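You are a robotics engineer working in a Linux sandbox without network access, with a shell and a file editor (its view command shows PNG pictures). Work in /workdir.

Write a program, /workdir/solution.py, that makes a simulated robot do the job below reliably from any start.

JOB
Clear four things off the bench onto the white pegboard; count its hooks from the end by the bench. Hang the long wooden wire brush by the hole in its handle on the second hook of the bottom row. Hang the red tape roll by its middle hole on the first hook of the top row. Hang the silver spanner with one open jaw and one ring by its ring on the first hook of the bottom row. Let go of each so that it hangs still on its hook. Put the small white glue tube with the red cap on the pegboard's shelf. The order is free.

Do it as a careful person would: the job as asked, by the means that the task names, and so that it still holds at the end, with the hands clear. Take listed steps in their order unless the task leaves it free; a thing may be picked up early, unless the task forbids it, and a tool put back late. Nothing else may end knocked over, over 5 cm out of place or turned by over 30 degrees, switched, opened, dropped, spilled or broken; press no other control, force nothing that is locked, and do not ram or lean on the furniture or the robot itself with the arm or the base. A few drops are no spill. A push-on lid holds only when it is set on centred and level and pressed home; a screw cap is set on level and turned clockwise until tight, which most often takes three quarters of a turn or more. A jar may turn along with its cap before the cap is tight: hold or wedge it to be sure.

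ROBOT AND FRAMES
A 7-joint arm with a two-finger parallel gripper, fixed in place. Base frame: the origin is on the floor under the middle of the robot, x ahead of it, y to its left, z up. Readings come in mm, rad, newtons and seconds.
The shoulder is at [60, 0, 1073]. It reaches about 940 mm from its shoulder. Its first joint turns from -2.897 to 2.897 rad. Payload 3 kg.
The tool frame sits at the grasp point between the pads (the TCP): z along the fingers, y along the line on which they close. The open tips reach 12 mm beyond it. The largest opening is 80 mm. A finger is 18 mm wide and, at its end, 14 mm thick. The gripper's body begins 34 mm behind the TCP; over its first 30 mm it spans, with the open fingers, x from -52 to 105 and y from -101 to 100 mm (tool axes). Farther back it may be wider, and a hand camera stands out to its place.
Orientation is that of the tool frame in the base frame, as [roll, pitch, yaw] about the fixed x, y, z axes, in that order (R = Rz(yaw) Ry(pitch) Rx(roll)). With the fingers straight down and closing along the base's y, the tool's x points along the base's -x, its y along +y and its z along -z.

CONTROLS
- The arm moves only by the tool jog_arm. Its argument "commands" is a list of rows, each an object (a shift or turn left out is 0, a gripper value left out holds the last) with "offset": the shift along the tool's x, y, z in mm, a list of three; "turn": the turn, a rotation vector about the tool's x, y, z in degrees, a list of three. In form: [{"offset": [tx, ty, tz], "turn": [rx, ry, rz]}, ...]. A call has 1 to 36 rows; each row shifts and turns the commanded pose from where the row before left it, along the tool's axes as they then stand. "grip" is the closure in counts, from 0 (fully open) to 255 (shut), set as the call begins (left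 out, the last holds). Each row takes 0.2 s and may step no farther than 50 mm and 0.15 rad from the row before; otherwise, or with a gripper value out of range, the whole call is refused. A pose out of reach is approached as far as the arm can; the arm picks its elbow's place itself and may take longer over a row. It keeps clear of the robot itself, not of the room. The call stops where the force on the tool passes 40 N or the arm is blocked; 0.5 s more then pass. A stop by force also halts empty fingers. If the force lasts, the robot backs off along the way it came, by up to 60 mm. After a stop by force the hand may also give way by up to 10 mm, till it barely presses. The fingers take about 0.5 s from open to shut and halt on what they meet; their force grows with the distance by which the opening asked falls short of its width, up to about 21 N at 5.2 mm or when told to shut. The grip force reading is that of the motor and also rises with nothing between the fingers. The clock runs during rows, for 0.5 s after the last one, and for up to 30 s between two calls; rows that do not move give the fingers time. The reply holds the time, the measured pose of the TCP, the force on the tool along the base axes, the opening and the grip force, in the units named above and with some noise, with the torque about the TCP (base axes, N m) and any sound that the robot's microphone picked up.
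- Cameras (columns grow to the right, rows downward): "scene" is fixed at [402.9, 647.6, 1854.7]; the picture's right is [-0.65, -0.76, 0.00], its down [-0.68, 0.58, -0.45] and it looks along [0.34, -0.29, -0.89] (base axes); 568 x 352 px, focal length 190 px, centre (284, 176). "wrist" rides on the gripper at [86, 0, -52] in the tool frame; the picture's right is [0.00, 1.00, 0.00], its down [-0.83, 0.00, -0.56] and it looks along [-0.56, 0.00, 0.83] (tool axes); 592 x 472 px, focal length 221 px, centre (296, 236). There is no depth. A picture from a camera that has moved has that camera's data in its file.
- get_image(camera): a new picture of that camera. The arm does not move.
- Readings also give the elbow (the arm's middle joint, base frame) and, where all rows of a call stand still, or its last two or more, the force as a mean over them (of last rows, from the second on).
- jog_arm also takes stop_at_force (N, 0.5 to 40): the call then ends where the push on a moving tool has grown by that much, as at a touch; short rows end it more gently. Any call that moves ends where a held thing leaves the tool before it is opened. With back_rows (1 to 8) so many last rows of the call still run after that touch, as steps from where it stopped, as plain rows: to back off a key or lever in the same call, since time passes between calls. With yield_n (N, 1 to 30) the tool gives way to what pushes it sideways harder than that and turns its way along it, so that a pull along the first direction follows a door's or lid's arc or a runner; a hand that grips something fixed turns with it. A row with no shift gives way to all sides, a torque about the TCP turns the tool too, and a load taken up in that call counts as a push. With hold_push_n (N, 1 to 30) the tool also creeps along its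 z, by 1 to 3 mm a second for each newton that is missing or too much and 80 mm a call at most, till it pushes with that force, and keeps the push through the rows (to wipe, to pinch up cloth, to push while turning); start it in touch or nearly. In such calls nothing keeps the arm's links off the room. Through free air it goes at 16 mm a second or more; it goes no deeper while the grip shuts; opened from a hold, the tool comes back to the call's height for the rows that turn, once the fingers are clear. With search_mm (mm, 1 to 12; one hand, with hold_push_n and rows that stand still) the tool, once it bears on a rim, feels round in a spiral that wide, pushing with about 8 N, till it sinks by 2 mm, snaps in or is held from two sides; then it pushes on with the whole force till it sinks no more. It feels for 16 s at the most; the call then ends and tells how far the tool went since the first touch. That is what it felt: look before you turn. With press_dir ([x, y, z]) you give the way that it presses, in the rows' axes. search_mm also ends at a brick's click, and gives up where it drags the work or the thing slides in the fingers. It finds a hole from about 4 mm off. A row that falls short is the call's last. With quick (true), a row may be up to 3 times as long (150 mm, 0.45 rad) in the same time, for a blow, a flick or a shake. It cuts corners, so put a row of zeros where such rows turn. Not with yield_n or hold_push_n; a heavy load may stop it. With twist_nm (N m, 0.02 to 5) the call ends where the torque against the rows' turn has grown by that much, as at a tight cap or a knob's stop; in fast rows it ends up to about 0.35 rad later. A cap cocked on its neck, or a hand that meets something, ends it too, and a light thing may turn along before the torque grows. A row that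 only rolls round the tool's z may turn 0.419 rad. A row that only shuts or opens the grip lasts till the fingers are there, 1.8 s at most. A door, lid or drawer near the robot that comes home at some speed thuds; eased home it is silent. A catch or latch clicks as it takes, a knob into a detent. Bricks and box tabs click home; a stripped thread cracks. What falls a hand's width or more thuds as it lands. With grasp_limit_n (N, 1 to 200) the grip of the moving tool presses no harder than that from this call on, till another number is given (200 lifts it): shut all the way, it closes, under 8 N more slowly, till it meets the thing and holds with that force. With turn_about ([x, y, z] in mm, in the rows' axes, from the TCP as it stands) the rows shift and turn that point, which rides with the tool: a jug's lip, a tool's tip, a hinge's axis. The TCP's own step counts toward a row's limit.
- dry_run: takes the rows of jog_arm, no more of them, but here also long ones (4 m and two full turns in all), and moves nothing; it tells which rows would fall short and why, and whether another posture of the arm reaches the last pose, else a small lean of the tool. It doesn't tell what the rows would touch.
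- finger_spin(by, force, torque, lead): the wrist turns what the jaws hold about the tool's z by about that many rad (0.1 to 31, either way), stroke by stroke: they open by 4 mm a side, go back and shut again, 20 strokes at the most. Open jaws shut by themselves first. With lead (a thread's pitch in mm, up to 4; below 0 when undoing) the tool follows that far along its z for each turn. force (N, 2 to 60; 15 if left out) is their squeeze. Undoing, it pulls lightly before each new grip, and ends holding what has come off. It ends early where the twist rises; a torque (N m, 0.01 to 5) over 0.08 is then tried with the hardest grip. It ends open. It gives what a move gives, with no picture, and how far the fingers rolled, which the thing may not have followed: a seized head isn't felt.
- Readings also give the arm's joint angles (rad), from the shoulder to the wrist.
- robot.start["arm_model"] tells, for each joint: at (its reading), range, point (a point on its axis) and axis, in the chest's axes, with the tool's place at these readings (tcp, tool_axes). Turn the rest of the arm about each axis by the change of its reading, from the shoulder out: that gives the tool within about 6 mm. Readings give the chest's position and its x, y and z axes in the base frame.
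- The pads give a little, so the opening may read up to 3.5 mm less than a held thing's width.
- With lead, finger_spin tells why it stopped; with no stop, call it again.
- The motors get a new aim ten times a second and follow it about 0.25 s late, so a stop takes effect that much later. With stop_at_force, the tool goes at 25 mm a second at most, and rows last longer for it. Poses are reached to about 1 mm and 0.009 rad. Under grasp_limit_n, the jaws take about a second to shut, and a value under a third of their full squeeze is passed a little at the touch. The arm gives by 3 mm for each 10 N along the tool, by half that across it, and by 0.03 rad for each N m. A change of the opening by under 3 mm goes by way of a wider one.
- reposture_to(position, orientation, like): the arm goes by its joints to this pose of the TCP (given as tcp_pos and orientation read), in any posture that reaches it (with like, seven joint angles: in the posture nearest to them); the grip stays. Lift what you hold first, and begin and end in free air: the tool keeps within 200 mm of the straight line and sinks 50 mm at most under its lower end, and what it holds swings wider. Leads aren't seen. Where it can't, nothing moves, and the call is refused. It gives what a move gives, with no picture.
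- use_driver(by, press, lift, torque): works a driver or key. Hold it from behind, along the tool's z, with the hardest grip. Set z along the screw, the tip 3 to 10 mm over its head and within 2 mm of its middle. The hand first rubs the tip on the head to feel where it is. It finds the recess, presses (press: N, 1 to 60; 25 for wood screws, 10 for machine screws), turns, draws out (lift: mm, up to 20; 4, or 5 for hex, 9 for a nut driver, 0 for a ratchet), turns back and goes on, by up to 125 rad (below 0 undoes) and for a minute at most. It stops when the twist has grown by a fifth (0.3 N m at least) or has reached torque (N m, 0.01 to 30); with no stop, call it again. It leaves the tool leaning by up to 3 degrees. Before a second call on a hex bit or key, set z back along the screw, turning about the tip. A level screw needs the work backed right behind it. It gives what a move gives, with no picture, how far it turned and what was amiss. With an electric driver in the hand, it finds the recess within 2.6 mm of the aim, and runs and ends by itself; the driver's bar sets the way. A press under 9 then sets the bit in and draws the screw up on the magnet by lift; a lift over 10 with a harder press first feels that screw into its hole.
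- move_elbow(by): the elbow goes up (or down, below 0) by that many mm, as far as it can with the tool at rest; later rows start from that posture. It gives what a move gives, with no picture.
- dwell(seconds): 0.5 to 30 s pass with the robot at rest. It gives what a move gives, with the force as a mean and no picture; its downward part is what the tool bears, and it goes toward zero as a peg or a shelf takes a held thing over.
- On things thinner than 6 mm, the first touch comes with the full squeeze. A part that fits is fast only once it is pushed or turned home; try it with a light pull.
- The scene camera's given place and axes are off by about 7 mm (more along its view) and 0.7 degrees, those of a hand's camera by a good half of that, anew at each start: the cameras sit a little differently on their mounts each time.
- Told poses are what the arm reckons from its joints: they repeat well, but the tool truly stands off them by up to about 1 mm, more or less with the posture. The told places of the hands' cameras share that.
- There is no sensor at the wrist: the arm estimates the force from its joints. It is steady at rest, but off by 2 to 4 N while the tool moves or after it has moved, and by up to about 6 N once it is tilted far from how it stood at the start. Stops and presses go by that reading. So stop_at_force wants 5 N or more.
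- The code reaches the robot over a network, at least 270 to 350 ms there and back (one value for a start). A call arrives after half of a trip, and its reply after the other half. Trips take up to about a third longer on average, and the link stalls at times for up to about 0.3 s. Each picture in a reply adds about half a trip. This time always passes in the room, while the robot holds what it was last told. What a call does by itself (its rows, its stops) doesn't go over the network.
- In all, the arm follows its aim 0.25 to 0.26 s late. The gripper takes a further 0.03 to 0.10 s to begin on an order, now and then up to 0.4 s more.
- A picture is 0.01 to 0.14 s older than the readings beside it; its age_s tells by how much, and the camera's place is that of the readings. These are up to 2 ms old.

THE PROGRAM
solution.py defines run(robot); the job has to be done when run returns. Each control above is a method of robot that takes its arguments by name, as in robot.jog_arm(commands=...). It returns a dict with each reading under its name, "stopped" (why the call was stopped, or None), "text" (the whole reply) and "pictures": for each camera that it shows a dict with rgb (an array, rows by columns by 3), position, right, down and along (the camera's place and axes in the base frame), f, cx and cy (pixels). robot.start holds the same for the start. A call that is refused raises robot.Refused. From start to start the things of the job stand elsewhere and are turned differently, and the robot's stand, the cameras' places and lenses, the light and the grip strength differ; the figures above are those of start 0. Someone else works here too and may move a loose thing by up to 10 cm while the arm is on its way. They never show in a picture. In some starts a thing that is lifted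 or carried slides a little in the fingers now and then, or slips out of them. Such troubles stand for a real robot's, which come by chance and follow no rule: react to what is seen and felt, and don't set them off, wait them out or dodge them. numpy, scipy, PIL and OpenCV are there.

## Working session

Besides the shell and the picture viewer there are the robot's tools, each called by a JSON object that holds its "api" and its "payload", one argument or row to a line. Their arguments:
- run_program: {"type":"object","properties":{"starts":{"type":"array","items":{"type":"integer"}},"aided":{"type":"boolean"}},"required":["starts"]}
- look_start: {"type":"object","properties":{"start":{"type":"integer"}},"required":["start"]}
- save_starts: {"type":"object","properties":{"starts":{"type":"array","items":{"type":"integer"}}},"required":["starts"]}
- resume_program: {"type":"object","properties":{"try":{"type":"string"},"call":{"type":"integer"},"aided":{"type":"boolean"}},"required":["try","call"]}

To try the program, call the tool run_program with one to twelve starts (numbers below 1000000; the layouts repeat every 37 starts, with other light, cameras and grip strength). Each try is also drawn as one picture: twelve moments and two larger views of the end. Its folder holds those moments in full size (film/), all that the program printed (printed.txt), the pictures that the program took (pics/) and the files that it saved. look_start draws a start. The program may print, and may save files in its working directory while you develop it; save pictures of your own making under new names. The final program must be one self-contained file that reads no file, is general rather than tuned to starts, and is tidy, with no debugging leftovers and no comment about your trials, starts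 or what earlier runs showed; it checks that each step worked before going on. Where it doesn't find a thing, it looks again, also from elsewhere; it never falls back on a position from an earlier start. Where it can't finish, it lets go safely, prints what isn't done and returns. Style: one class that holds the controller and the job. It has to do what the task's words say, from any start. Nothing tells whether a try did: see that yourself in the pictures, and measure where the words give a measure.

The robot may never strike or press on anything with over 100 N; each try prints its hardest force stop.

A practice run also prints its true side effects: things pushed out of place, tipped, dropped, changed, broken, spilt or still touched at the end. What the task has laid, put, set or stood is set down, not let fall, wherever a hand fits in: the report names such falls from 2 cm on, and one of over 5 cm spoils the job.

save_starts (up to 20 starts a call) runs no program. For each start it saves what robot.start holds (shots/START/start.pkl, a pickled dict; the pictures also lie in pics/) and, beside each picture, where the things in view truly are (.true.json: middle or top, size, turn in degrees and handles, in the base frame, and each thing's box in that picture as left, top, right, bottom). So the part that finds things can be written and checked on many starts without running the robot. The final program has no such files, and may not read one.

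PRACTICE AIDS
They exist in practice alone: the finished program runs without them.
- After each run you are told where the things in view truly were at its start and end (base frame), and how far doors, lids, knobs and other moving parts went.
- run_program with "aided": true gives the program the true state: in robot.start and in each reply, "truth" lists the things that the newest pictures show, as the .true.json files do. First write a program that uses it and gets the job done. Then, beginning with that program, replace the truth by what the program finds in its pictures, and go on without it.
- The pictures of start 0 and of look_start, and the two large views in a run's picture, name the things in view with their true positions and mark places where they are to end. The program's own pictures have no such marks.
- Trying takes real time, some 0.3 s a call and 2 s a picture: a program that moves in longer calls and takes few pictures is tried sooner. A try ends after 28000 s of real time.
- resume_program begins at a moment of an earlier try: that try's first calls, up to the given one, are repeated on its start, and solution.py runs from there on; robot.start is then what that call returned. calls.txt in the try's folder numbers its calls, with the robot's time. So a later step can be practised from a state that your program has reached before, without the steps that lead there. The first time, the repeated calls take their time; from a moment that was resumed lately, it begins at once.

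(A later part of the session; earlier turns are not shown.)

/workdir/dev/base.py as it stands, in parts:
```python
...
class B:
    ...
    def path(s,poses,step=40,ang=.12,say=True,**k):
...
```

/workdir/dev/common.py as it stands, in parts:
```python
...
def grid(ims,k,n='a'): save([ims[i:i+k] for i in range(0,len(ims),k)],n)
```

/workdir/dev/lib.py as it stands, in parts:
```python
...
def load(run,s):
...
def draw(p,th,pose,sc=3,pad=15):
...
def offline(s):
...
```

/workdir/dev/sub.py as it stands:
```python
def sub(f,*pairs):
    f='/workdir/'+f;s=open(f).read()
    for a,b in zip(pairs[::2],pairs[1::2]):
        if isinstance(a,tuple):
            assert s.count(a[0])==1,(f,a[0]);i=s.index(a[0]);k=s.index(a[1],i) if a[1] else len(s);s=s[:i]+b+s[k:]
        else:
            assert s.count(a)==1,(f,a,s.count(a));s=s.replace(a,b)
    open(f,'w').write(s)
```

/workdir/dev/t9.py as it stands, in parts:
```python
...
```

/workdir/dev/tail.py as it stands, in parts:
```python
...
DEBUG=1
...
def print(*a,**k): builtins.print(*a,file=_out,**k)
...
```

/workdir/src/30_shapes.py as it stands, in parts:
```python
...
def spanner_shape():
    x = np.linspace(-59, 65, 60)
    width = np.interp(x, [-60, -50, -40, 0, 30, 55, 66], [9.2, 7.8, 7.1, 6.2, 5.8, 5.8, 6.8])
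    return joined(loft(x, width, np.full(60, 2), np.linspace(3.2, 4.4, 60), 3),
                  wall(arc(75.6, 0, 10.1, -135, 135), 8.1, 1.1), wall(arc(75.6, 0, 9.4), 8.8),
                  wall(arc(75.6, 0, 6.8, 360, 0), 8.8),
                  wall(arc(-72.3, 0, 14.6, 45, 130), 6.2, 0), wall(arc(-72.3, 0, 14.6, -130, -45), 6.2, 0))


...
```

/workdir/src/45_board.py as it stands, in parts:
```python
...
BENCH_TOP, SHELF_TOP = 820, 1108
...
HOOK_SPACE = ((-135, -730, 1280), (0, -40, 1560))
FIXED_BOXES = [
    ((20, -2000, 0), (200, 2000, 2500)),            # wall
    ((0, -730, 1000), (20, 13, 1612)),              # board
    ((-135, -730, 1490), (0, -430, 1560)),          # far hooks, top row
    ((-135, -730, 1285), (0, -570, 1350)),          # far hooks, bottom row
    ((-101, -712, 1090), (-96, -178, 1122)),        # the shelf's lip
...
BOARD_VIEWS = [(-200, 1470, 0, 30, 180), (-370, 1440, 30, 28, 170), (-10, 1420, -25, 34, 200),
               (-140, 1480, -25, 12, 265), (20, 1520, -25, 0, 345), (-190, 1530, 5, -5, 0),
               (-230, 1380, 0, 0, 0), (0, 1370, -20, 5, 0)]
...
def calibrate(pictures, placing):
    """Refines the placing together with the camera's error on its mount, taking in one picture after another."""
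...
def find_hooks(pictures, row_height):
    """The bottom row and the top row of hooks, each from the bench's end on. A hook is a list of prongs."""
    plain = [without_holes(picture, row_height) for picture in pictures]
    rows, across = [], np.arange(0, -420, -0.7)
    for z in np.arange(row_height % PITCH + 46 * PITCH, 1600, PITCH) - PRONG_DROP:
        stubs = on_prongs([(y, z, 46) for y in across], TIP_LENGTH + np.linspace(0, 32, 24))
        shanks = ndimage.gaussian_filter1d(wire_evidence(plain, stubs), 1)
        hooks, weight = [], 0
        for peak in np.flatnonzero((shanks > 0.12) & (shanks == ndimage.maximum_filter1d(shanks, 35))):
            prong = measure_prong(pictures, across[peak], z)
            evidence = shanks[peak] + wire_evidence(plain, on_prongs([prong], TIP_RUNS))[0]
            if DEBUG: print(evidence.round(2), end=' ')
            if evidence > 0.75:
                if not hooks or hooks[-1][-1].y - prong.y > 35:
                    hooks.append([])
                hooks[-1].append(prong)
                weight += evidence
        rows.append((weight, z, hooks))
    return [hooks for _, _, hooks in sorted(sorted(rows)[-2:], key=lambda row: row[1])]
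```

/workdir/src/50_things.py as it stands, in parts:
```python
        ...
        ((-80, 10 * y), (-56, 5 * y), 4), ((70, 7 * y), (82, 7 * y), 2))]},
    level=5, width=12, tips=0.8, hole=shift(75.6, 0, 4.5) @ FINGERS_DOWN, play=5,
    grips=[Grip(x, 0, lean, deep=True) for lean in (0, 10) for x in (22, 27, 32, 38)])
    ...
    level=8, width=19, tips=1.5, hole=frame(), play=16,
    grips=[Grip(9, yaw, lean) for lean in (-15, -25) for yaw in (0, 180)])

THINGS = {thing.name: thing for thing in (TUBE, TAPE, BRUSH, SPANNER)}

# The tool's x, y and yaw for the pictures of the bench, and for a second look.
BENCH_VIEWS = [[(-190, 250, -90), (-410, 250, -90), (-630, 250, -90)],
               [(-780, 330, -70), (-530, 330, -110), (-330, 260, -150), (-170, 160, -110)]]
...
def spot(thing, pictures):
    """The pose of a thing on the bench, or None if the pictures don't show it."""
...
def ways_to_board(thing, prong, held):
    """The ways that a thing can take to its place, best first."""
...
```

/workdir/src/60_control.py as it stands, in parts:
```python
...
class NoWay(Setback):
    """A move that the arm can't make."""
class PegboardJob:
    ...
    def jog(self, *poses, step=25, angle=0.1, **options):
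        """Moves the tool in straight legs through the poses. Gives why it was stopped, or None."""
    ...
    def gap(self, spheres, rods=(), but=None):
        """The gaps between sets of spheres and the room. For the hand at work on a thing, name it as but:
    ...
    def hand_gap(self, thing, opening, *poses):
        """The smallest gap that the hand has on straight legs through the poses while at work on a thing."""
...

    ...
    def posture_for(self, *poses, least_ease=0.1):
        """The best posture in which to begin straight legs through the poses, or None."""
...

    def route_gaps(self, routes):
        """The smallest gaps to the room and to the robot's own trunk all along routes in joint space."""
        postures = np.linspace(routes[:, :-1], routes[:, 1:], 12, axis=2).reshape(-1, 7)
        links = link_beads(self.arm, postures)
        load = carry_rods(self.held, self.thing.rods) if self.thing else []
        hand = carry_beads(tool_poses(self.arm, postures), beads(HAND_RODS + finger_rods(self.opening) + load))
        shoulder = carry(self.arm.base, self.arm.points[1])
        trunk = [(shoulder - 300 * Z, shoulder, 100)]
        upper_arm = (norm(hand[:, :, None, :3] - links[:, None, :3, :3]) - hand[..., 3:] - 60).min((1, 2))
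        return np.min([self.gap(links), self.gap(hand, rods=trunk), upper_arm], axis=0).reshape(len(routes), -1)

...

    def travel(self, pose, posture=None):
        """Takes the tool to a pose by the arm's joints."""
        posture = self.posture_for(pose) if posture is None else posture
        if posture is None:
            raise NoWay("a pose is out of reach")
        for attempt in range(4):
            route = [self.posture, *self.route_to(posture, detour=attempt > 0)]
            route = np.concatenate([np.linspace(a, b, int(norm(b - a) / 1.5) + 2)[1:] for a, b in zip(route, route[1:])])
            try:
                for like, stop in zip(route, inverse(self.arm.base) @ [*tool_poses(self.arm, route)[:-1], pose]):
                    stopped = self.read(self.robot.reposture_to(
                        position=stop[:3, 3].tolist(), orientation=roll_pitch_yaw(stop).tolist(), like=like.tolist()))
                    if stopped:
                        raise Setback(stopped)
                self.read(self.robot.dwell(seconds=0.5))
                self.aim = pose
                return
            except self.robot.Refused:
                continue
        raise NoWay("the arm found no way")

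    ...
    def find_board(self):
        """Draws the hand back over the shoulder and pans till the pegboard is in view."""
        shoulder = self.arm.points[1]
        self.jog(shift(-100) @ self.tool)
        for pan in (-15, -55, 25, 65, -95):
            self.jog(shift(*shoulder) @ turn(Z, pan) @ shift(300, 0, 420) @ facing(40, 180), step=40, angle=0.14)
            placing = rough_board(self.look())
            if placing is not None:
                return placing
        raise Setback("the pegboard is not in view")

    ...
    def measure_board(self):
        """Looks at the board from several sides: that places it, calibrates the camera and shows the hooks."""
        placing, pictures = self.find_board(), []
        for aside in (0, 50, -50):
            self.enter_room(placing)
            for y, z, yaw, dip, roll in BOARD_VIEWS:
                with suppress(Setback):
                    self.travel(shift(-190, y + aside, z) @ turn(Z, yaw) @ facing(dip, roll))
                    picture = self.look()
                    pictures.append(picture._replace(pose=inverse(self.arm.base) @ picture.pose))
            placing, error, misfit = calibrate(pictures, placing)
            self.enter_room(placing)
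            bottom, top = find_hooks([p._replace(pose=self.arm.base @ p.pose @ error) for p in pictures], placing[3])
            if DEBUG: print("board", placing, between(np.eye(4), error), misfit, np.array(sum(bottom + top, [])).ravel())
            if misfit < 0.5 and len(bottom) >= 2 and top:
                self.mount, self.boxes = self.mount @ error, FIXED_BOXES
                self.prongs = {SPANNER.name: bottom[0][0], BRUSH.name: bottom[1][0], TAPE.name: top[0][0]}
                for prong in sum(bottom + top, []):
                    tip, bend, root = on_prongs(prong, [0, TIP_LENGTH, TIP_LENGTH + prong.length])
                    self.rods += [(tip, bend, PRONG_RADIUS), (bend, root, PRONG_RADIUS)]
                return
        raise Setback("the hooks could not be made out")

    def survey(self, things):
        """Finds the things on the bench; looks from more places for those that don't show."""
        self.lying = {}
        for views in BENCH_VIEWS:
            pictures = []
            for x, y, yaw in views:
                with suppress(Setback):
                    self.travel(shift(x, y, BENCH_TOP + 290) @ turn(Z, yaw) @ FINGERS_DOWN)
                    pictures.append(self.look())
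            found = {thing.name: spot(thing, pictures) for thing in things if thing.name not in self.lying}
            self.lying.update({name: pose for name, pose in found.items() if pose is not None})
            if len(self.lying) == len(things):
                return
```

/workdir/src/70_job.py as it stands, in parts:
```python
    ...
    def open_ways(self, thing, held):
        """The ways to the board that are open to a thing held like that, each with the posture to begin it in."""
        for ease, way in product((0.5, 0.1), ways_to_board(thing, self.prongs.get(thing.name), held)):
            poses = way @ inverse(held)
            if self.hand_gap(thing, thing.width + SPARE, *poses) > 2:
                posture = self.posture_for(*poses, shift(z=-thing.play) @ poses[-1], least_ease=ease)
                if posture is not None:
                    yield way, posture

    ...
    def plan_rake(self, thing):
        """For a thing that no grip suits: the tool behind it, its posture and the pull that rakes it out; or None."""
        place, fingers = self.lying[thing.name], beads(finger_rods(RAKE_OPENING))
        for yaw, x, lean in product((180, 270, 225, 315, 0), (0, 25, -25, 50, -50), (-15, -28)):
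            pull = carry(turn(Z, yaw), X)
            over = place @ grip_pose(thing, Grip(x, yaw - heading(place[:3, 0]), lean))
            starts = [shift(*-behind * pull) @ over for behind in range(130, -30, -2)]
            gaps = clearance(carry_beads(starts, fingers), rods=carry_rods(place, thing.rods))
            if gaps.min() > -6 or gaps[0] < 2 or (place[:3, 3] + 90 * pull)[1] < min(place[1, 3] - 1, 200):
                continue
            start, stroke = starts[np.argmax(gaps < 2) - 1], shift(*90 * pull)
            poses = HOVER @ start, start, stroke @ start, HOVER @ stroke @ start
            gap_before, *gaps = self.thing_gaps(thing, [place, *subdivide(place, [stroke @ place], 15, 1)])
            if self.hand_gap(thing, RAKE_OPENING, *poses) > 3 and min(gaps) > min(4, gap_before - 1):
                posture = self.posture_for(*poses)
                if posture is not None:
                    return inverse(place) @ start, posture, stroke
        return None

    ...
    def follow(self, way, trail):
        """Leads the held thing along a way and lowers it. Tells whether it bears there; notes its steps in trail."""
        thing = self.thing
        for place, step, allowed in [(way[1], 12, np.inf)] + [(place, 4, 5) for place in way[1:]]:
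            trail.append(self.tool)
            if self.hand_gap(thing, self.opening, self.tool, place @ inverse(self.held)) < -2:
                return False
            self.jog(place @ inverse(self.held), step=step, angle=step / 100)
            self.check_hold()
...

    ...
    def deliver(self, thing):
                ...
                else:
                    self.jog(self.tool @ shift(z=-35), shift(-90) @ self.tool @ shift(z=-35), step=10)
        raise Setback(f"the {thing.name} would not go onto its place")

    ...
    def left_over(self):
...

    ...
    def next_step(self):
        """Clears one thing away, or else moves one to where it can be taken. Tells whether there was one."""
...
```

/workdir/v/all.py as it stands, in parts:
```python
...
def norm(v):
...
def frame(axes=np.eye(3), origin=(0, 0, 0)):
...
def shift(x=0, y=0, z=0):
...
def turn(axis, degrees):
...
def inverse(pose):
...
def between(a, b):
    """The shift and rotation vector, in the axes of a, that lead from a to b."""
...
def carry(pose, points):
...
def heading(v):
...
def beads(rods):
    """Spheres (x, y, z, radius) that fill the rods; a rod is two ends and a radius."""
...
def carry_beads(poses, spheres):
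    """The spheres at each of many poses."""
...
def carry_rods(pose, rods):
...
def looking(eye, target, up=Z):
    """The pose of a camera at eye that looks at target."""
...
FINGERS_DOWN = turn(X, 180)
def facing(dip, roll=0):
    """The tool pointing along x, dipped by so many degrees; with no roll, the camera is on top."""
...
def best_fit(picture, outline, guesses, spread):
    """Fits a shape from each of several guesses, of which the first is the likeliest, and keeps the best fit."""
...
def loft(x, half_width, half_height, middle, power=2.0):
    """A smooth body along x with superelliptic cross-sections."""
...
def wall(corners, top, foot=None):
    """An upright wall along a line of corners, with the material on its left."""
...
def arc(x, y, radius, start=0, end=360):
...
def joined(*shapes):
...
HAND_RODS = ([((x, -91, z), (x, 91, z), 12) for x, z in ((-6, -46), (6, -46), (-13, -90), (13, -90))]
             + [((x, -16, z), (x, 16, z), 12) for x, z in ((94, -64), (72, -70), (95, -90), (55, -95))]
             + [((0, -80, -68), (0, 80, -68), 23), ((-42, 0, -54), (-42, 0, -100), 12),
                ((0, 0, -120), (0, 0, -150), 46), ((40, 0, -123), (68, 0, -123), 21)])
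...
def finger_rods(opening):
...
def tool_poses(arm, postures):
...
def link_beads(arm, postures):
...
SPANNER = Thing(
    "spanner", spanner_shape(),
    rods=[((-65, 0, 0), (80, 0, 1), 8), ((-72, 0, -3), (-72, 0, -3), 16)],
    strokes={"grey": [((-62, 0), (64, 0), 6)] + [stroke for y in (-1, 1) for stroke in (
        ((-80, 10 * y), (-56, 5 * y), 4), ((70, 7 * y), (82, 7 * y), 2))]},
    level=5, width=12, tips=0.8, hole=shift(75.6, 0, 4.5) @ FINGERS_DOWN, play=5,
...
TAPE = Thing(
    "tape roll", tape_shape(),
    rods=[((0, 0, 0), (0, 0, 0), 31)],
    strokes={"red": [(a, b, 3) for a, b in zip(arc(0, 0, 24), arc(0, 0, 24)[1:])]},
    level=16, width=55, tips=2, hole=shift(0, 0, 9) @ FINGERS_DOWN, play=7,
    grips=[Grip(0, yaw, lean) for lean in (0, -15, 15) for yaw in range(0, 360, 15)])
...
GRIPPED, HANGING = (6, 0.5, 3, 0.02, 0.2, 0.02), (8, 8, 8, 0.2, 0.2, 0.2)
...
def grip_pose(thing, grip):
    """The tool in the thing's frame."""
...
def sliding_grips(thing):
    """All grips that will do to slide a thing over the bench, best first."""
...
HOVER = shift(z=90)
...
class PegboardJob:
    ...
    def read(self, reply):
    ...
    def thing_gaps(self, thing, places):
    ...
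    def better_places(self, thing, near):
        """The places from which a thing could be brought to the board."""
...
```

```bash
cd /workdir && cat > /tmp/a.py <<'E'
exec(open('/workdir/dev/lib.py').read())
def shape(xc,R,ch,ri,top,foot):
    x = np.linspace(-59, 65, 60)
    width = np.interp(x, [-60, -50, -40, 0, 30, 55, 66], [9.2, 7.8, 7.1, 6.2, 6, 6.1, 7.1])
    return joined(loft(x, width, np.full(60, 2), np.linspace(3.2, 4.4, 60), 3),wall(arc(xc,0,R,-135,135),top-ch,foot),wall(arc(xc,0,R-ch),top),wall(arc(xc,0,ri,360,0),top))
C=[]
for s in (7,27):
    L=load(20,s)
    ks=[k for k,o in enumerate(L['log']) if o['thing']=='spanner' and o['why']=='check_hold']
    for k in ks[:4]+ks[-2:-1]:
        o=L['log'][k];p=L['pic'](k)._replace(pose=L['mount'])
        C.append((p,L['log'][ks[0]]['held'],carry(inverse(o['tool']),[x for x in o['truth'] if x['name']=='spanner'][0]['centre'])))
for v in [(75.6,10.1,.7,6.8,8.8,1.1),(76.2,10.8,.7,7.3,8.8,.6),(76,11,.7,7.4,8.8,.4)]:
    sh=shape(*v);print(v);r=[]
    for p,h,t in C:
        q,s=best_fit(p,sh,[h,shift(-3)@h,shift(3)@h],GRIPPED);q,s=best_fit(p,sh,[q],GRIPPED);r.append(q)
        print('  ',round(s,2),between(h,q),carry(q,(0,0,4.4))-t,carry(q,(v[0],0,4.4))-carry(h,(v[0],0,4.4)),t-carry(h,(0,0,4.4)))
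grid([draw(p,SPANNER._replace(outline=sh),q,3,8) for (p,h,t),q in zip(C,r)],5)
E
python /tmp/a.py
```

```text
(75.6, 10.1, 0.7, 6.8, 8.8, 1.1)
   0.8 [ 0.93 -0.3   3.01  0.01  0.02  0.  ] [ 3.4  -0.3  -4.57] [ 1.01  0.09 -1.22] [-2.36  0.65  1.56]
   0.82 [ 0.75 -0.29  3.5   0.02  0.03  0.  ] [ 3.2  -0.26 -5.86] [ 0.86  0.07 -1.03] [-2.3   0.62  2.37]
   0.82 [ 0.74 -0.34  3.65  0.01  0.03  0.  ] [ 3.22 -1.19 -4.49] [ 0.84  0.07 -1.04] [-2.33  1.6   0.85]
   0.78 [ 0.73 -0.37  3.87  0.01  0.04  0.  ] [ 3.61 -0.77 -5.75] [ 0.84  0.08 -1.07] [-2.72  1.2   1.89]
   0.73 [ 0.84 -0.11  2.92  0.01  0.02  0.  ] [ 3.16 -0.18 -5.17] [ 0.92  0.08 -1.24] [-2.22  0.32  2.25]
   0.84 [-0.4   0.02 -5.41  0.01 -0.14  0.01] [ 2.75 -1.26 -4.14] [-1.71 -0.41 -4.87] [-3.75  1.29  9.59]
   0.38 [ 2.1   0.01  0.98 -0.    0.03  0.01] [  5.89  -1.62 -10.54] [ 2.19 -0.5   1.19] [-3.67  1.6   9.57]
   0.33 [ 0.37  0.    1.98 -0.01  0.02  0.  ] [  4.41  -1.18 -11.38] [ 0.44 -0.26 -0.53] [-3.95  1.15  9.4 ]
   0.84 [-0.55  0.1  -4.73  0.01 -0.13  0.01] [ 2.56 -1.07 -4.96] [-1.73 -0.41 -4.87] [-3.67  1.01  9.73]
   0.8 [-0.3   0.06 -5.44  0.01 -0.14  0.01] [ 3.33 -1.16 -4.05] [-1.65 -0.43 -5.01] [-4.25  1.15  9.53]
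(76.2, 10.8, 0.7, 7.3, 8.8, 0.6)
   0.8 [-2.4  -0.01 -0.54  0.01  0.02  0.  ] [ 0.06 -0.6  -1.03] [-2.32  0.    2.05] [-2.36  0.65  1.56]
   0.84 [-2.52 -0.02  0.02  0.01  0.03  0.  ] [-0.1  -0.54 -2.39] [-2.43 -0.01  2.18] [-2.3   0.62  2.37]
   0.82 [-2.59 -0.01  0.13  0.02  0.03  0.  ] [-0.13 -1.53 -0.97] [-2.49 -0.03  2.23] [-2.33  1.6   0.85]
   0.79 [-2.54 -0.04  0.3   0.01  0.03  0.  ] [ 0.32 -1.1  -2.18] [-2.44 -0.02  2.16] [-2.72  1.2   1.89]
   0.72 [-2.5   0.2  -0.56  0.01  0.02 -0.  ] [-0.19 -0.49 -1.69] [-2.43 -0.01  2.03] [-2.22  0.32  2.25]
   0.35 [-2.57 -0.04  5.95  0.    0.07  0.01] [  1.47  -1.24 -15.53] [-2.44 -0.37 -0.92] [-3.75  1.29  9.59]
   0.38 [-3.34  0.    8.31 -0.    0.11  0.  ] [  0.81  -1.62 -17.85] [-3.32 -0.29  0.06] [-3.67  1.6   9.57]
   0.38 [-2.89 -0.02  7.2  -0.01  0.09  0.  ] [  1.45  -1.17 -16.58] [-2.8  -0.28 -0.45] [-3.95  1.15  9.4 ]
   0.38 [2.06 0.07 0.03 0.   0.02 0.  ] [ 5.82 -1.07 -9.77] [ 2.13 -0.26  1.37] [-3.67  1.01  9.73]
   0.34 [-3.51  0.05  5.98 -0.01  0.08  0.  ] [  1.1   -1.24 -15.49] [-3.41 -0.37  0.31] [-4.25  1.15  9.53]
(76, 11, 0.7, 7.4, 8.8, 0.4)
   0.79 [-3.01  0.06 -1.31  0.01  0.02  0.  ] [-0.55 -0.66 -0.25] [-2.93 -0.03  2.98] [-2.36  0.65  1.56]
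   0.82 [-3.19  0.03 -0.64  0.01  0.03  0.  ] [-0.74 -0.6  -1.72] [-3.09 -0.06  3.18] [-2.3   0.62  2.37]
   0.81 [-3.19  0.04 -0.57  0.01  0.03  0.  ] [-0.71 -1.58 -0.27] [-3.09 -0.05  3.16] [-2.33  1.6   0.85]
   0.79 [-3.22  0.   -0.28  0.01  0.04  0.  ] [-0.34 -1.16 -1.6 ] [-3.1  -0.05  3.15] [-2.72  1.2   1.89]
   0.74 [-3.1   0.26 -1.4   0.01  0.02 -0.  ] [-0.78 -0.55 -0.85] [-3.02 -0.03  2.98] [-2.22  0.32  2.25]
   0.35 [-3.52  0.    6.28  0.    0.09  0.01] [  0.62  -1.28 -15.85] [-3.43 -0.4   0.43] [-3.75  1.29  9.59]
   0.39 [-3.47 -0.02  6.85 -0.    0.09  0.01] [  0.61  -1.6  -16.4 ] [-3.39 -0.37  0.35] [-3.67  1.6   9.57]
   0.41 [-3.17 -0.02  6.02 -0.    0.08  0.01] [  1.13  -1.13 -15.41] [-3.06 -0.43  0.03] [-3.95  1.15  9.4 ]
   0.39 [-2.92 -0.    5.47 -0.    0.07  0.  ] [  1.05  -1.01 -15.19] [-2.8  -0.36 -0.25] [-3.67  1.01  9.73]
   0.35 [-3.27  0.12  3.42  0.    0.05  0.01] [  1.19  -1.26 -12.94] [-3.15 -0.64  0.22] [-4.25  1.15  9.53]
```

View /workdir/v/a.png

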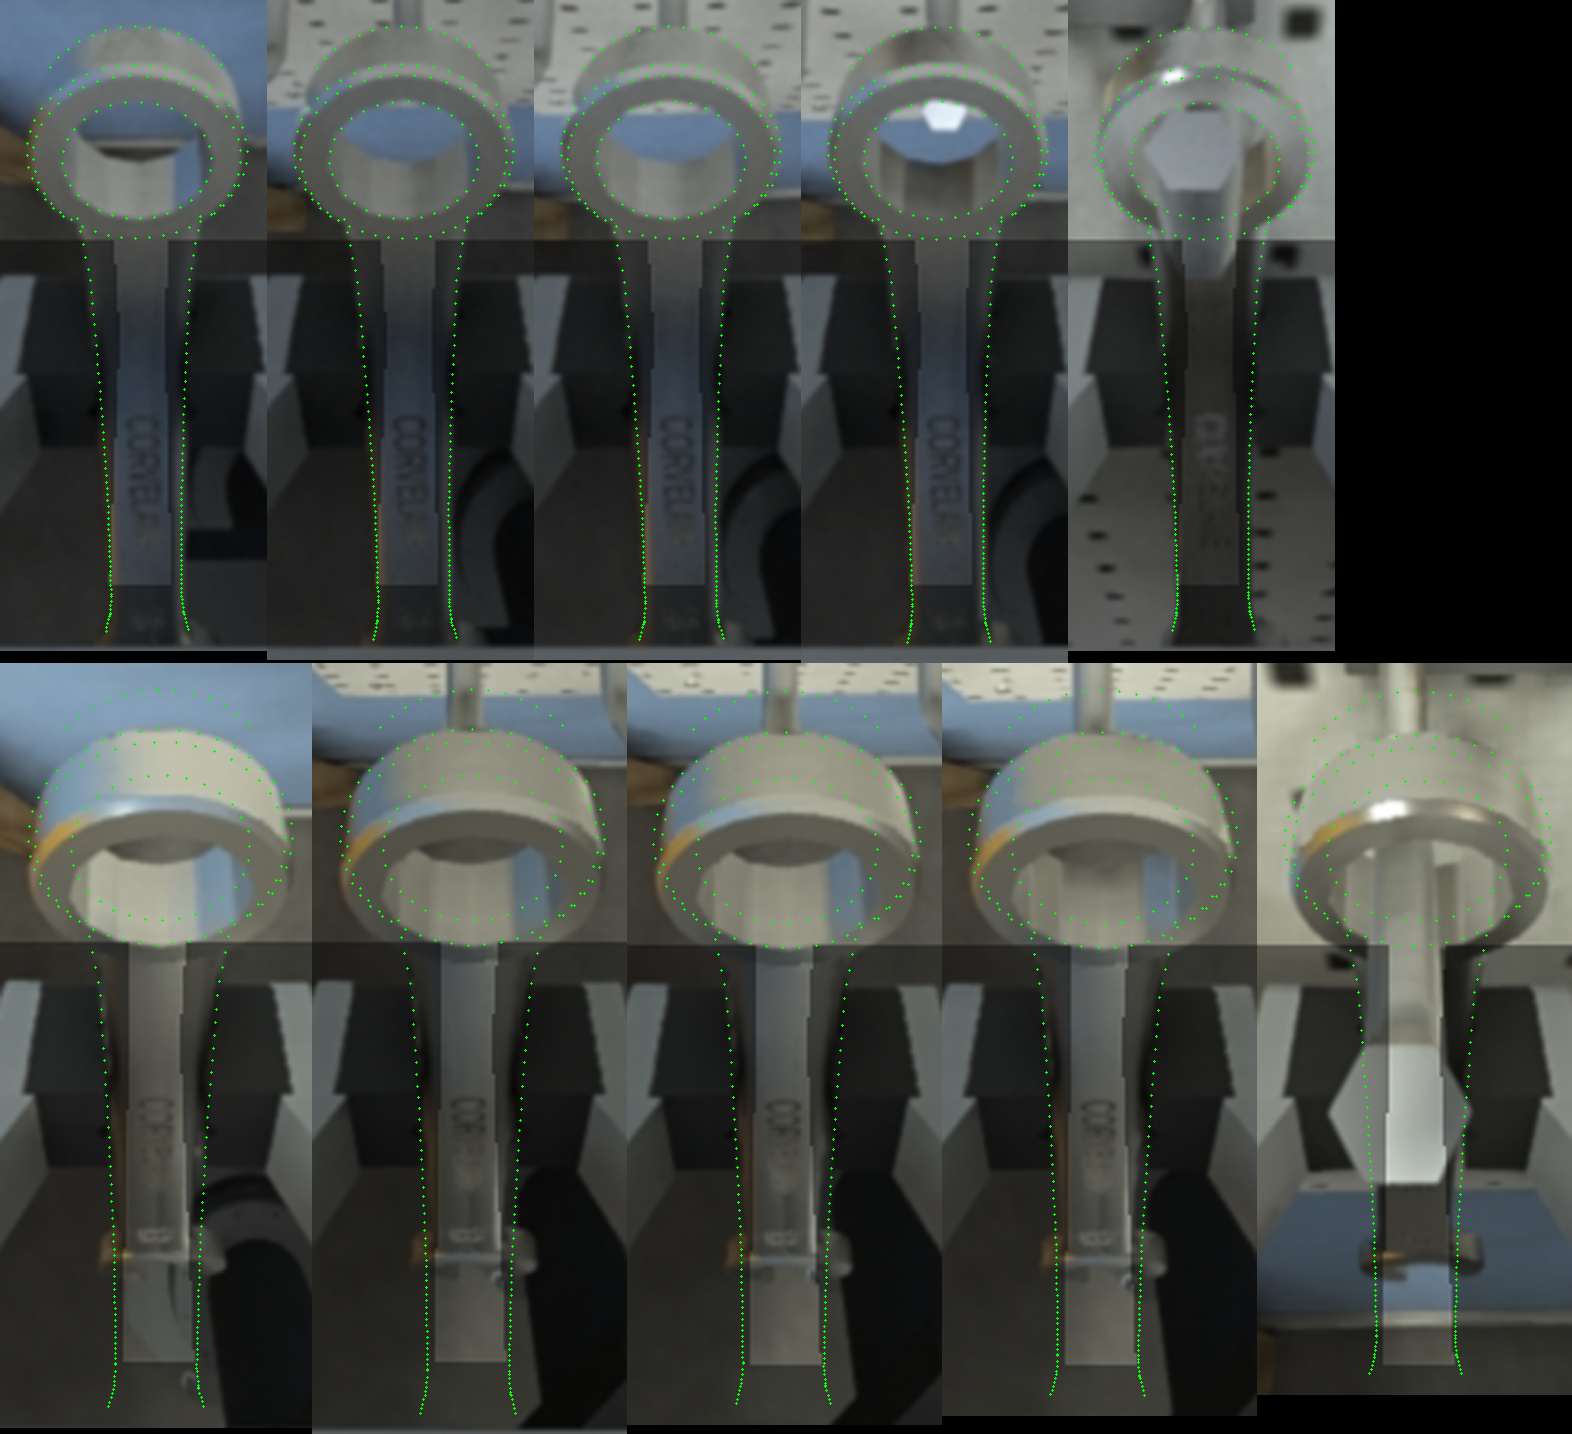

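```bash
cd /workdir && python - <<'E'
exec(open('dev/sub.py').read())
sub('src/30_shapes.py','[9.2, 7.8, 7.1, 6.2, 5.8, 5.8, 6.8]','[9.2, 7.8, 7.1, 6.2, 6, 6.1, 7.1]',
 '''wall(arc(75.6, 0, 10.1, -135, 135), 8.1, 1.1), wall(arc(75.6, 0, 9.4), 8.8),
                  wall(arc(75.6, 0, 6.8, 360, 0), 8.8),''','''wall(arc(76.2, 0, 10.85, -135, 135), 8.1, 0.5), wall(arc(76.2, 0, 10.15), 8.8),
                  wall(arc(76.2, 0, 7.3, 360, 0), 8.8),''')
sub('src/50_things.py','shift(75.6, 0, 4.5)','shift(76.2, 0, 4.5)')
sub('src/60_control.py',('    def route_gaps(self','    def travel(self'),'''    def route_gaps(self, postures):
        """The gaps of the links to the room, of the hand to the room and the trunk, and of the hand to the upper arm."""
        links = link_beads(self.arm, postures)
        load = carry_rods(self.held, self.thing.rods) if self.thing else []
        hand = carry_beads(tool_poses(self.arm, postures), beads(HAND_RODS + finger_rods(self.opening) + load))
        shoulder = carry(self.arm.base, self.arm.points[1])
        trunk = [(shoulder - 300 * Z, shoulder, 100)]
        upper_arm = (norm(hand[:, :, None, :3] - links[:, None, :3, :3]) - hand[..., 3:] - 60).min((1, 2))
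        return np.array([self.gap(links), self.gap(hand, rods=trunk), upper_arm])

    def route_to(self, posture, detour):
        """Postures that lead clear of everything to the given one; the straight way unless a detour is asked."""
        routes = np.linspace(self.posture, posture, 4)[None]
        for spread in (0.5, 0.5, 0.4, 0.3, 0.3, 0.2, 0.2, 0.1, 0):
            postures = np.linspace(routes[:, :-1], routes[:, 1:], 12, axis=2).reshape(len(routes), -1, 7)
            gaps = self.route_gaps(postures.reshape(-1, 7)).reshape(3, len(routes), -1)
            attainable = np.minimum(*(gaps[..., [end]] - 8 + 50 * norm(postures - postures[0, end]) for end in (0, -1)))
            lack = (np.minimum(attainable, 45) - gaps).max((0, 2))
            cost = (np.diff(routes, axis=1) ** 2).sum((1, 2)) + (np.maximum(60 - gaps, 0) ** 2).mean(2).sum(0) / 20
            best = (cost + np.maximum(lack, 0)).argmin()
            route = routes[best]
            if lack[best] <= 0 and (len(routes) > 1 or not detour):
                return route[1:] if len(routes) > 1 else route[3:]
            routes = np.tile(route, (30, 1, 1))
            nudges = self.random.normal(size=(30, 1, 7)) + 0.5 * self.random.normal(size=(30, 2, 7))
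            nudges[0] *= detour
            routes[:, 1:3] = np.clip(route[1:3] + spread * nudges, *(self.arm.limits + (0.2, -0.2)).T)
        if (np.minimum(attainable, 12) > gaps)[:, best].any():
            raise NoWay("there is no clear way for the arm")
        return route[1:]

''',
'''        posture = self.posture_for(pose) if posture is None else posture
        if posture is None:
''','''        if posture is None and self.hand_gap(None, self.opening, pose) > 10:
            posture = self.posture_for(pose)
        if posture is None:
''',
'''            self.jog(shift(*shoulder) @ turn(Z, pan) @ shift(300, 0, 420) @ facing(40, 180), step=40, angle=0.14)
''','''            self.jog(shift(*wrist) @ turn(Z, pan) @ shift(160) @ facing(40, 180), step=40, angle=0.14)
''','''        shoulder = self.arm.points[1]
        self.jog(shift(-100) @ self.tool)''','''        wrist = self.arm.points[1] + (140, 10, 420)
        self.jog(shift(-100) @ self.tool)''',
'''            placing, error, misfit = calibrate(pictures, placing)
''','''            if len(pictures) < 3:
                continue
            placing, error, misfit = calibrate(pictures, placing)
''',
'''found = {thing.name: spot(thing, pictures) for thing in things if thing.name not in self.lying}''',
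'''found = {thing.name: spot(thing, pictures) for thing in things if pictures and thing.name not in self.lying}''')
E
grep -n "refused" runs/020*/out.txt | wc -l; grep -o "refused.*" runs/020*/out.txt | head -20
```

```text
14
runs/020_start26/out.txt:refused reposture_to None [ 0.29 -1.63 -1.13  2.05  0.29  0.71  0.61]
runs/020_start26/out.txt:refused reposture_to [ 0.35 -1.17 -0.25  1.24  0.01  1.93 -0.05] [ 0.43 -1.63 -0.06  1.43 -0.53  1.87  0.86]
runs/020_start26/out.txt:refused reposture_to [ 0.58 -1.13  0.14  2.59 -0.31  1.34 -1.55] [ 0.61 -1.6  -0.33  2.6  -0.58  1.66 -2.79]
runs/020_start26/out.txt:refused reposture_to [ 0.31 -1.3  -0.3   2.1  -0.14  0.91 -1.94] [ 0.25 -1.63 -0.15  1.62 -0.3   1.25 -2.18]
runs/020_start27/out.txt:refused reposture_to None [ 0.57 -1.35 -0.31  2.29 -2.21  0.42 -1.26]
runs/020_start7/out.txt:refused reposture_to [-0.21 -1.16 -0.18  2.28  0.56  1.27 -0.81] [ 0.38 -1.63 -0.12  2.43 -0.16  1.22  0.14]
runs/020_start7/out.txt:refused reposture_to [-0.65  0.22  0.07  2.94 -0.16  0.35  1.35] [-1.63  0.59 -0.24  2.94  0.27 -0.26  1.44]
runs/020_start7/out.txt:refused reposture_to [-1.25 -1.13  0.2   2.68  0.3   0.48  1.9 ] [-1.13 -1.53  0.58  2.27  0.94  0.88  1.34]
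runs/020_start7/out.txt:refused reposture_to [-1.56 -1.05  0.09  2.11 -0.21  1.07  0.61] [-1.36 -1.29  0.34  2.19  0.38  0.97  0.97]
runs/020_start7/out.txt:refused reposture_to [-1.41 -0.64  0.61  2.69 -0.2   0.94  1.32] [-1.62 -1.46  0.34  2.41  0.48  0.79  1.65]
runs/020_start7/out.txt:refused reposture_to None [ 0.44 -1.39  0.13  2.39 -1.37  1.17 -1.85]
runs/020_start7/out.txt:refused reposture_to None [ 0.89 -1.43 -0.16  2.41 -1.48  0.06 -1.24]
runs/020_start8/out.txt:refused reposture_to [-0.17 -1.16 -0.18  2.28  0.53  1.23 -0.77] [ 0.39 -1.63 -0.12  2.43 -0.17  1.2   0.15]
runs/020_start8/out.txt:refused reposture_to None [ 0.77 -1.58 -0.06  2.74 -2.57  1.11 -1.54]
```

```bash
cd /workdir && python - <<'E'
exec(open('dev/sub.py').read())
sub('src/45_board.py',"if DEBUG: print(evidence.round(2), end=' ')","if DEBUG and evidence > .35: print(f'{z:.0f}/{prong.y:.0f}:{evidence:.2f}', end=' ')")
sub('src/60_control.py','for attempt in range(4):','for attempt in range(6):')
sub('src/70_job.py',
'''                posture = self.posture_for(*poses, shift(z=-thing.play) @ poses[-1], least_ease=ease)
''','''                lowered = shift(z=-thing.play) @ poses[-1]
                posture = self.posture_for(*poses, lowered, *retreat_from(lowered), least_ease=ease)
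''',
'[(place, 4, 5) for place in way[1:]]','[(place, 4, 7) for place in way[1:]]',
'self.jog(self.tool @ shift(z=-35), shift(-90) @ self.tool @ shift(z=-35), step=10)','self.jog(*retreat_from(self.tool), step=10)')
sub('src/50_things.py','''            for yaw in (0, 180)]''','''            for yaw in (0, 180)]


def retreat_from(tool):
    """The poses by which the open hand leaves a thing on the board."""
    return tool @ shift(z=-35), shift(-55) @ tool @ shift(z=-35)''')
E
cat > /tmp/a.py <<'E'
exec(open('/workdir/dev/lib.py').read())
j=offline(0);j.boxes=FIXED_BOXES+[HOOK_SPACE]
for a in (0,50,-50): print([round(j.hand_gap(None,80,shift(-190, y+a , z) @ turn(Z, yaw) @ facing(dip, roll))) for y,z,yaw,dip,roll in BOARD_VIEWS])
j.boxes=FIXED_BOXES
print([round(j.hand_gap(None,80,shift(x, y, BENCH_TOP + 290) @ turn(Z, yaw) @ FINGERS_DOWN)) for x,y,yaw in sum(BENCH_VIEWS,[])])
for th in THINGS.values():
    place=j.placed[th.name]=shift(z=-th.play)@ways_to_board(th, j.prongs.get(th.name), frame())[0][-1]
for s in (0,26,24,8):
  k=offline(s);k.placed=j.placed
  for n,place in j.placed.items():
    V=[looking(place[:3, 3] + offset, place[:3, 3], up) @ inverse(j.mount) for offset, up in (((-190, 0, 150), Z), ((-190, 90, 110), -Z), ((-200, -70, 130), Z))]
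    print(s,n,[(round(k.hand_gap(None,40,v)),k.posture_for(v) is not None) for v in V])
E
python /tmp/a.py; (python dev/t9.py 'range(0,37,2)' > v/o1 &  python dev/t9.py 'range(1,37,2)' > v/o2; wait); sort -n v/o1 v/o2 | sed 's/  */ /g' | cut -c1-170
```

```text
[41, 16, 59, 31, 63, 38, 42, 58]
[41, 16, 79, 31, 88, 38, 42, 71]
[41, 16, 18, 31, 50, 38, 42, 39]
[107, 262, 236, 215, 215, 225, 88]
0 glue tube [(90, True), (17, True), (79, True)]
0 tape roll [(94, True), (85, False), (104, True)]
0 wire brush [(103, True), (87, True), (109, True)]
0 spanner [(111, True), (75, True), (122, True)]
26 glue tube [(90, True), (17, True), (79, True)]
26 tape roll [(94, True), (85, False), (104, True)]
26 wire brush [(103, True), (87, True), (109, True)]
26 spanner [(111, True), (75, True), (122, True)]
24 glue tube [(90, True), (17, True), (79, True)]
24 tape roll [(94, True), (85, False), (104, True)]
24 wire brush [(103, True), (87, True), (109, True)]
24 spanner [(111, True), (75, True), (122, True)]
8 glue tube [(90, True), (17, True), (79, True)]
8 tape roll [(94, True), (85, False), (104, True)]
8 wire brush [(103, True), (87, True), (109, True)]
8 spanner [(111, True), (75, True), (122, True)]
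 0 | 9 0 -15 w1 | 0 30 0 w0 | -33 0 0 w0 | SLIDE [-8. 0. 0. 0.] [-200. 137.] 44 | 27 0 0 w0 3
 1 | 9 0 -15 w1 | 0 105 -15 w0 | -33 0 0 w0 | SLIDE [-8. 0. 0. 0.] [-200. 137.] 34 | 27 0 0 w0 3
 2 | SLIDE [-3. 0. 20. 0.] [-340. 340.] 7 | 9 180 -25 w0 | 0 240 0 w0 | -33 0 0 w0 | RAKE [array([-23.76, -30.19, -15.89, 0.56, -0.25, 2.23]), array([ -0., -90.])] 6
 3 | 9 0 -15 w1 | 0 195 -15 w0 | -33 0 0 w0 | SLIDE [-8. 0. 0. 0.] [-200. 137.] 28 | 27 0 0 w0 3
 4 | 9 0 -15 w1 | 0 240 -15 w0 | -33 0 0 w0 | SLIDE [-8. 0. 0. 0.] [-200. 137.] 43 | 27 0 0 w0 4
 5 | 9 0 -15 w1 | 0 0 0 w0 | -33 0 0 w0 | RAKE None 2
 6 | 9 0 -15 w1 | 0 0 0 w0 | -33 0 0 w0 | SLIDE [ 52. 0. -28. 0.] [-200. 137.] 28 | 27 0 0 w0 4
 7 | 9 0 -15 w1 | 0 0 -15 w0 | -33 0 0 w0 | SLIDE [-44. 0. 20. 0.] [-200. 137.] 40 | 27 0 0 w0 3
 8 | 9 0 -15 w1 | 0 0 0 w0 | -33 0 8 w2 | SLIDE [-8. 0. 0. 0.] [-200. 137.] 18 | 27 0 0 w0 6
 9 | 9 0 -15 w1 | 0 0 0 w0 | -33 0 0 w0 | RAKE [array([ 16.54, 24.58, -15.01, -0.16, -0.23, -1.23]), array([ -0., -90.])] 2
10 | 9 0 -15 w1 | 0 165 0 w0 | -33 0 0 w0 | SLIDE [-8. 0. 0. 0.] [-200. 137.] 20 | 27 0 0 w0 4
11 | 9 0 -15 w1 | 0 0 0 w0 | -33 0 0 w0 | SLIDE [32. 0. 0. 0.] [-200. 137.] 36 | 27 0 0 w0 2
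12 | 9 0 -15 w1 | 0 0 0 w0 | -33 0 0 w0 | SLIDE [-28. 180. -28. 0.] [-200. 137.] 60 | 27 0 0 w0 4
13 | 9 0 -15 w1 | 0 0 0 w0 | -33 0 0 w0 | SLIDE [-44. 180. 0. 0.] [-200. 137.] 40 | 27 0 0 w0 2
14 | SLIDE [ 22. 0. -15. 0.] [-340. 340.] 8 | 9 0 -15 w1 | 0 0 0 w0 | -33 0 0 w0 | SLIDE [-8. 0. 0. 0.] [-200. 137.] 32 | 27 0 0 w0 6
15 | 9 0 -15 w1 | 0 60 0 w0 | -33 0 0 w0 | SLIDE [ -8. 180. 0. 0.] [-200. 137.] 31 | 27 0 0 w0 3
16 | 9 0 -15 w1 | 0 0 0 w0 | -33 0 0 w0 | SLIDE [-8. 0. 0. 0.] [-200. 137.] 14 | 27 0 0 w0 3
17 | 9 0 -15 w1 | 0 60 -15 w0 | -33 0 0 w0 | SLIDE [-8. 0. 0. 0.] [-200. 137.] 22 | 27 0 0 w0 3
18 | 9 0 -15 w1 | 0 0 0 w0 | -33 0 0 w0 | SLIDE [-28. 0. 0. 0.] [-200. 137.] 20 | 27 0 0 w0 3
19 | 9 0 -15 w1 | 0 105 -15 w0 | -33 0 0 w0 | SLIDE [-8. 0. 0. 0.] [-200. 137.] 26 | 27 0 0 w0 3
20 | 9 0 -15 w1 | 0 0 0 w0 | -33 0 0 w0 | SLIDE [ -8. 0. -28. 0.] [-200. 137.] 26 | 27 0 0 w0 4
21 | 9 180 -15 w0 | 0 210 0 w0 | -33 0 0 w0 | SLIDE [-8. 0. 0. 0.] [-200. 137.] 29 | 27 0 0 w0 2
22 | 9 0 -15 w1 | 0 0 0 w0 | -33 0 0 w0 | SLIDE [-8. 0. 0. 0.] [-200. 137.] 30 | 27 0 0 w0 3
23 | 9 0 -15 w1 | 0 15 0 w0 | -33 0 0 w0 | SLIDE [ 12. 180. -28. 0.] [-200. 137.] 25 | 27 0 0 w0 5
24 | 9 0 -15 w1 | 0 0 0 w0 | -33 0 0 w0 | RAKE [array([ -0.94, 17.98, -15.89, -0.37, -0.39, -1.49]), array([-90., 0.])] 3
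25 | 9 180 -15 w0 | 0 0 0 w0 | -33 0 0 w0 | SLIDE [-8. 0. 0. 0.] [-200. 137.] 29 | 27 0 0 w0 3
26 | 9 0 -15 w1 | RAKE None | -33 0 -6 w3 | SLIDE [-8. 0. 0. 0.] [-200. 137.] 46 | 27 0 0 w0 11
27 | 9 0 -15 w1 | 0 210 0 w0 | -33 0 0 w0 | SLIDE [-8. 0. 0. 0.] [-200. 137.] 16 | 27 0 0 w0 3
28 | 9 0 -15 w1 | 0 0 0 w0 | -33 0 0 w0 | SLIDE [ -8. 0. -15. 0.] [-200. 137.] 28 | 27 0 0 w0 2
29 | 9 0 -15 w1 | SLIDE [ 0. 0. -28. 0.] [-220. 340.] 8 | 0 0 0 w0 | -33 0 0 w0 | SLIDE [-44. 0. -15. 0.] [-200. 137.] 23 | 27 0 0 w0 8
30 | 9 0 -15 w1 | 0 0 0 w0 | -33 0 8 w2 | SLIDE [-8. 0. 0. 0.] [-200. 137.] 20 | 27 0 0 w0 4
31 | 9 180 -15 w0 | 0 30 0 w0 | -33 0 0 w0 | SLIDE [-28. 180. -15. 0.] [-200. 137.] 42 | 27 0 0 w0 2
32 | 9 0 -15 w1 | 0 0 0 w0 | -33 0 0 w0 | SLIDE [-8. 0. 0. 0.] [-200. 137.] 20 | 27 0 0 w0 2
33 | 9 0 -15 w1 | 0 90 0 w0 | -33 0 0 w0 | SLIDE [ 12. 0. -15. 0.] [-200. 137.] 28 | 27 0 0 w0 2
34 | 9 0 -15 w1 | 0 135 -15 w0 | -33 0 0 w0 | SLIDE [32. 0. 0. 0.] [-200. 137.] 26 | 27 0 0 w0 3
35 | 9 0 -15 w1 | 0 0 0 w0 | -33 0 0 w0 | SLIDE [ 52. 180. 20. 0.] [-200. 137.] 28 | 27 0 0 w0 2
36 | 9 0 -15 w1 | 0 0 0 w0 | -33 0 0 w0 | SLIDE [-8. 0. 0. 0.] [-200. 137.] 29 | 27 0 0 w0 3
```

```bash
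cd /workdir && python - <<'E'
exec(open('dev/sub.py').read())
sub('src/70_job.py',
'for yaw, x, lean in product((180, 270, 225, 315, 0), (0, 25, -25, 50, -50), (-15, -28)):',
'for length, yaw, x, lean in product((90, 45), (180, 270, 225, 315, 0), (0, 25, -25, 50, -50), (-15, -28, -40)):',
'(place[:3, 3] + 90 * pull)[1]','(place[:3, 3] + length * pull)[1]','shift(*90 * pull)','shift(*length * pull)')
E
cat > dev/t15.py <<'E'
exec(open('/workdir/dev/lib.py').read())
import time
rng=np.random.default_rng(int(sys.argv[3]) if len(sys.argv)>3 else 0)
for s in eval(sys.argv[1]):
    j=offline(s);o=f'{s:2}';t=time.time();R=float(sys.argv[2])
    for n in list(j.lying):
        for _ in range(50):
            a=rng.uniform(0,6.28);p=shift(*rng.uniform(.4,1)*R*np.array([np.cos(a),np.sin(a)]))@j.lying[n]@turn(Z,rng.uniform(-.3,.3)*R)
            if R and j.thing_gaps(THINGS[n],[p])[0]>8 and p[1,3]>160 and carry(p,beads(THINGS[n].rods)[:,:3])[:,1].max()<470: j.lying[n]=p;break
    j.survey=lambda things:None
    def fetch(th,g,q):
        global o
        del j.lying[th.name];j.placed[th.name]=shift(z=-th.play)@ways_to_board(th,j.prongs.get(th.name),frame())[0][-1];o+=' '+th.name[:2]+'*'*(j.leeway//8)
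    def slide(th,g,q,path):
        global o
        j.lying[th.name]=path[-1];j.tries[th.name]+=1;o+=' S'+th.name[:2]+'*'*(j.leeway//8)
    def rake(th,g,q,st):
        global o
        j.lying[th.name]=st@j.lying[th.name];j.tries[th.name]+=1;o+=f' R{th.name[:2]}{st[:2,3].round()}'+'*'*(j.leeway//8)
    j.fetch,j.slide,j.rake=fetch,slide,rake
    for _ in range(14):
        if not j.left_over() or not j.next_step(): break
    print(o,'FAIL '+str({k:(v[:2,3].round(),round(heading(v[:3,0]))) for k,v in j.lying.items()}) if j.lying else '',round(time.time()-t),flush=True)
E
python dev/t15.py '(5,26,2,9,24)' 0; (python dev/t15.py 'range(0,37)' 100 1 > v/o1 &  python dev/t15.py 'range(0,37)' 100 2 > v/o2; wait); sort -n v/o1 v/o2 | sed 's/  */ /g' | grep "R\|FAIL\|\*" | cut -c1-170
```

```text
 5 wi ta gl FAIL {'spanner': (array([-41., 370.]), -115)} 4
26 wi gl Ssp sp FAIL {'tape roll': (array([-172.,  400.]), 177)} 12
 2 wi ta Sgl gl Rsp[ -0. -90.] Ssp sp  4
 9 wi ta gl Rsp[ -0. -90.] Ssp sp  2
24 wi ta gl Rsp[-90.   0.] Ssp sp  2
 0 wi ta gl Rsp[-90. 0.] Ssp sp 2
 0 wi ta gl Rsp[-90. 0.] Ssp sp 2
 1 wi gl Ssp sp FAIL {'tape roll': (array([-233., 423.]), 141)} 13
 2 wi Ssp sp Rgl[ -0. -90.] gl FAIL {'tape roll': (array([-230., 414.]), 7)} 17
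 2 wi gl Ssp sp FAIL {'tape roll': (array([-200., 440.]), 12)} 14
 4 wi gl Ssp sp FAIL {'tape roll': (array([-158., 426.]), -26)} 17
 5 wi ta gl Rsp[-90. 0.] Ssp sp 2
 7 wi gl Rsp[ -0. -90.] Ssp sp FAIL {'tape roll': (array([-217., 435.]), -114)} 16
 7 wi ta gl Rsp[-90. 0.] Ssp sp 2
 9 wi ta gl Rsp[ -0. -90.] Ssp sp 2
10 wi gl Ssp sp FAIL {'tape roll': (array([-169., 402.]), 88)} 13
11 wi ta Rsp[-90. 0.] Ssp sp FAIL {'glue tube': (array([-273., 416.]), -145)} 10
13 wi ta gl Rsp[ -0. -90.] Ssp sp 2
13 wi ta gl Rsp[ -0. -90.] Ssp sp 2
14 wi ta Ssp sp Rgl[-90. 0.] gl 3
17 wi gl Ssp sp FAIL {'tape roll': (array([-163., 424.]), -161)} 14
18 wi ta gl Rsp[-90. 0.] Ssp sp 2
23 wi ta gl Rsp[ -0. -90.] Ssp sp 2
24 wi ta Rsp[-90. 0.] Ssp sp Rgl[ -0. -90.] gl 7
26 wi gl Ssp sp FAIL {'tape roll': (array([-159., 460.]), 170)} 16
28 wi ta gl FAIL {'spanner': (array([-75., 398.]), -82)} 5
29 wi gl Ssp sp FAIL {'tape roll': (array([-235., 418.]), -92)} 12
31 wi gl FAIL {'spanner': (array([-11., 241.]), 87), 'tape roll': (array([-225., 454.]), -130)} 18
31 wi gl FAIL {'spanner': (array([-60., 374.]), 90), 'tape roll': (array([-229., 424.]), -160)} 16
33 wi gl Ssp sp FAIL {'tape roll': (array([-212., 420.]), 124)} 14
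33 wi ta gl FAIL {'spanner': (array([-108., 417.]), -177)} 4
34 wi gl Ssp sp FAIL {'tape roll': (array([-235., 411.]), 130)} 12
35 wi ta gl FAIL {'spanner': (array([-191., 412.]), -158)} 4
36 wi ta Ssp sp Rgl[ -0. -90.] gl 3
```

```bash
cd /workdir && cat > /tmp/a.py <<'E'
exec(open('/workdir/dev/lib.py').read())
j=offline(26);th=TAPE;place=j.lying[th.name];j.lying={th.name:place}
print([g[:2,3] for g in islice(j.better_places(th,place),4)])
for g in sliding_grips(th):
    if g.x==0:
        p=place@grip_pose(th,g);a=j.hand_gap(th,73,p);b=j.hand_gap(th,73,HOVER@p,p)
        if a>0: print(g,round(heading(p[:3,0])),round(a),round(b),j.posture_for(HOVER@p,p) is not None)
E
python /tmp/a.py
```

```text
[array([-160.,  340.]), array([-160.,  340.]), array([-160.,  340.]), array([-220.,  340.])]
Grip(x=np.float64(0.0), yaw=75, lean=-15, deep=False) -108 3 -16 True
Grip(x=np.float64(0.0), yaw=90, lean=-15, deep=False) -93 5 -18 True
Grip(x=np.float64(0.0), yaw=105, lean=-15, deep=False) -78 4 -17 True
Grip(x=np.float64(0.0), yaw=120, lean=-15, deep=False) -63 4 -15 True
Grip(x=np.float64(0.0), yaw=135, lean=-15, deep=False) -48 4 -23 True
Grip(x=np.float64(0.0), yaw=75, lean=-28, deep=False) -108 17 -2 True
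Grip(x=np.float64(0.0), yaw=90, lean=-28, deep=False) -93 17 -3 True
Grip(x=np.float64(0.0), yaw=105, lean=-28, deep=False) -78 17 -3 True
Grip(x=np.float64(0.0), yaw=120, lean=-28, deep=False) -63 17 -2 True
Grip(x=np.float64(0.0), yaw=135, lean=-28, deep=False) -48 17 -14 True
Grip(x=np.float64(0.0), yaw=150, lean=-28, deep=False) -33 17 -27 True
Grip(x=np.float64(0.0), yaw=165, lean=-28, deep=False) -18 9 -28 False
```

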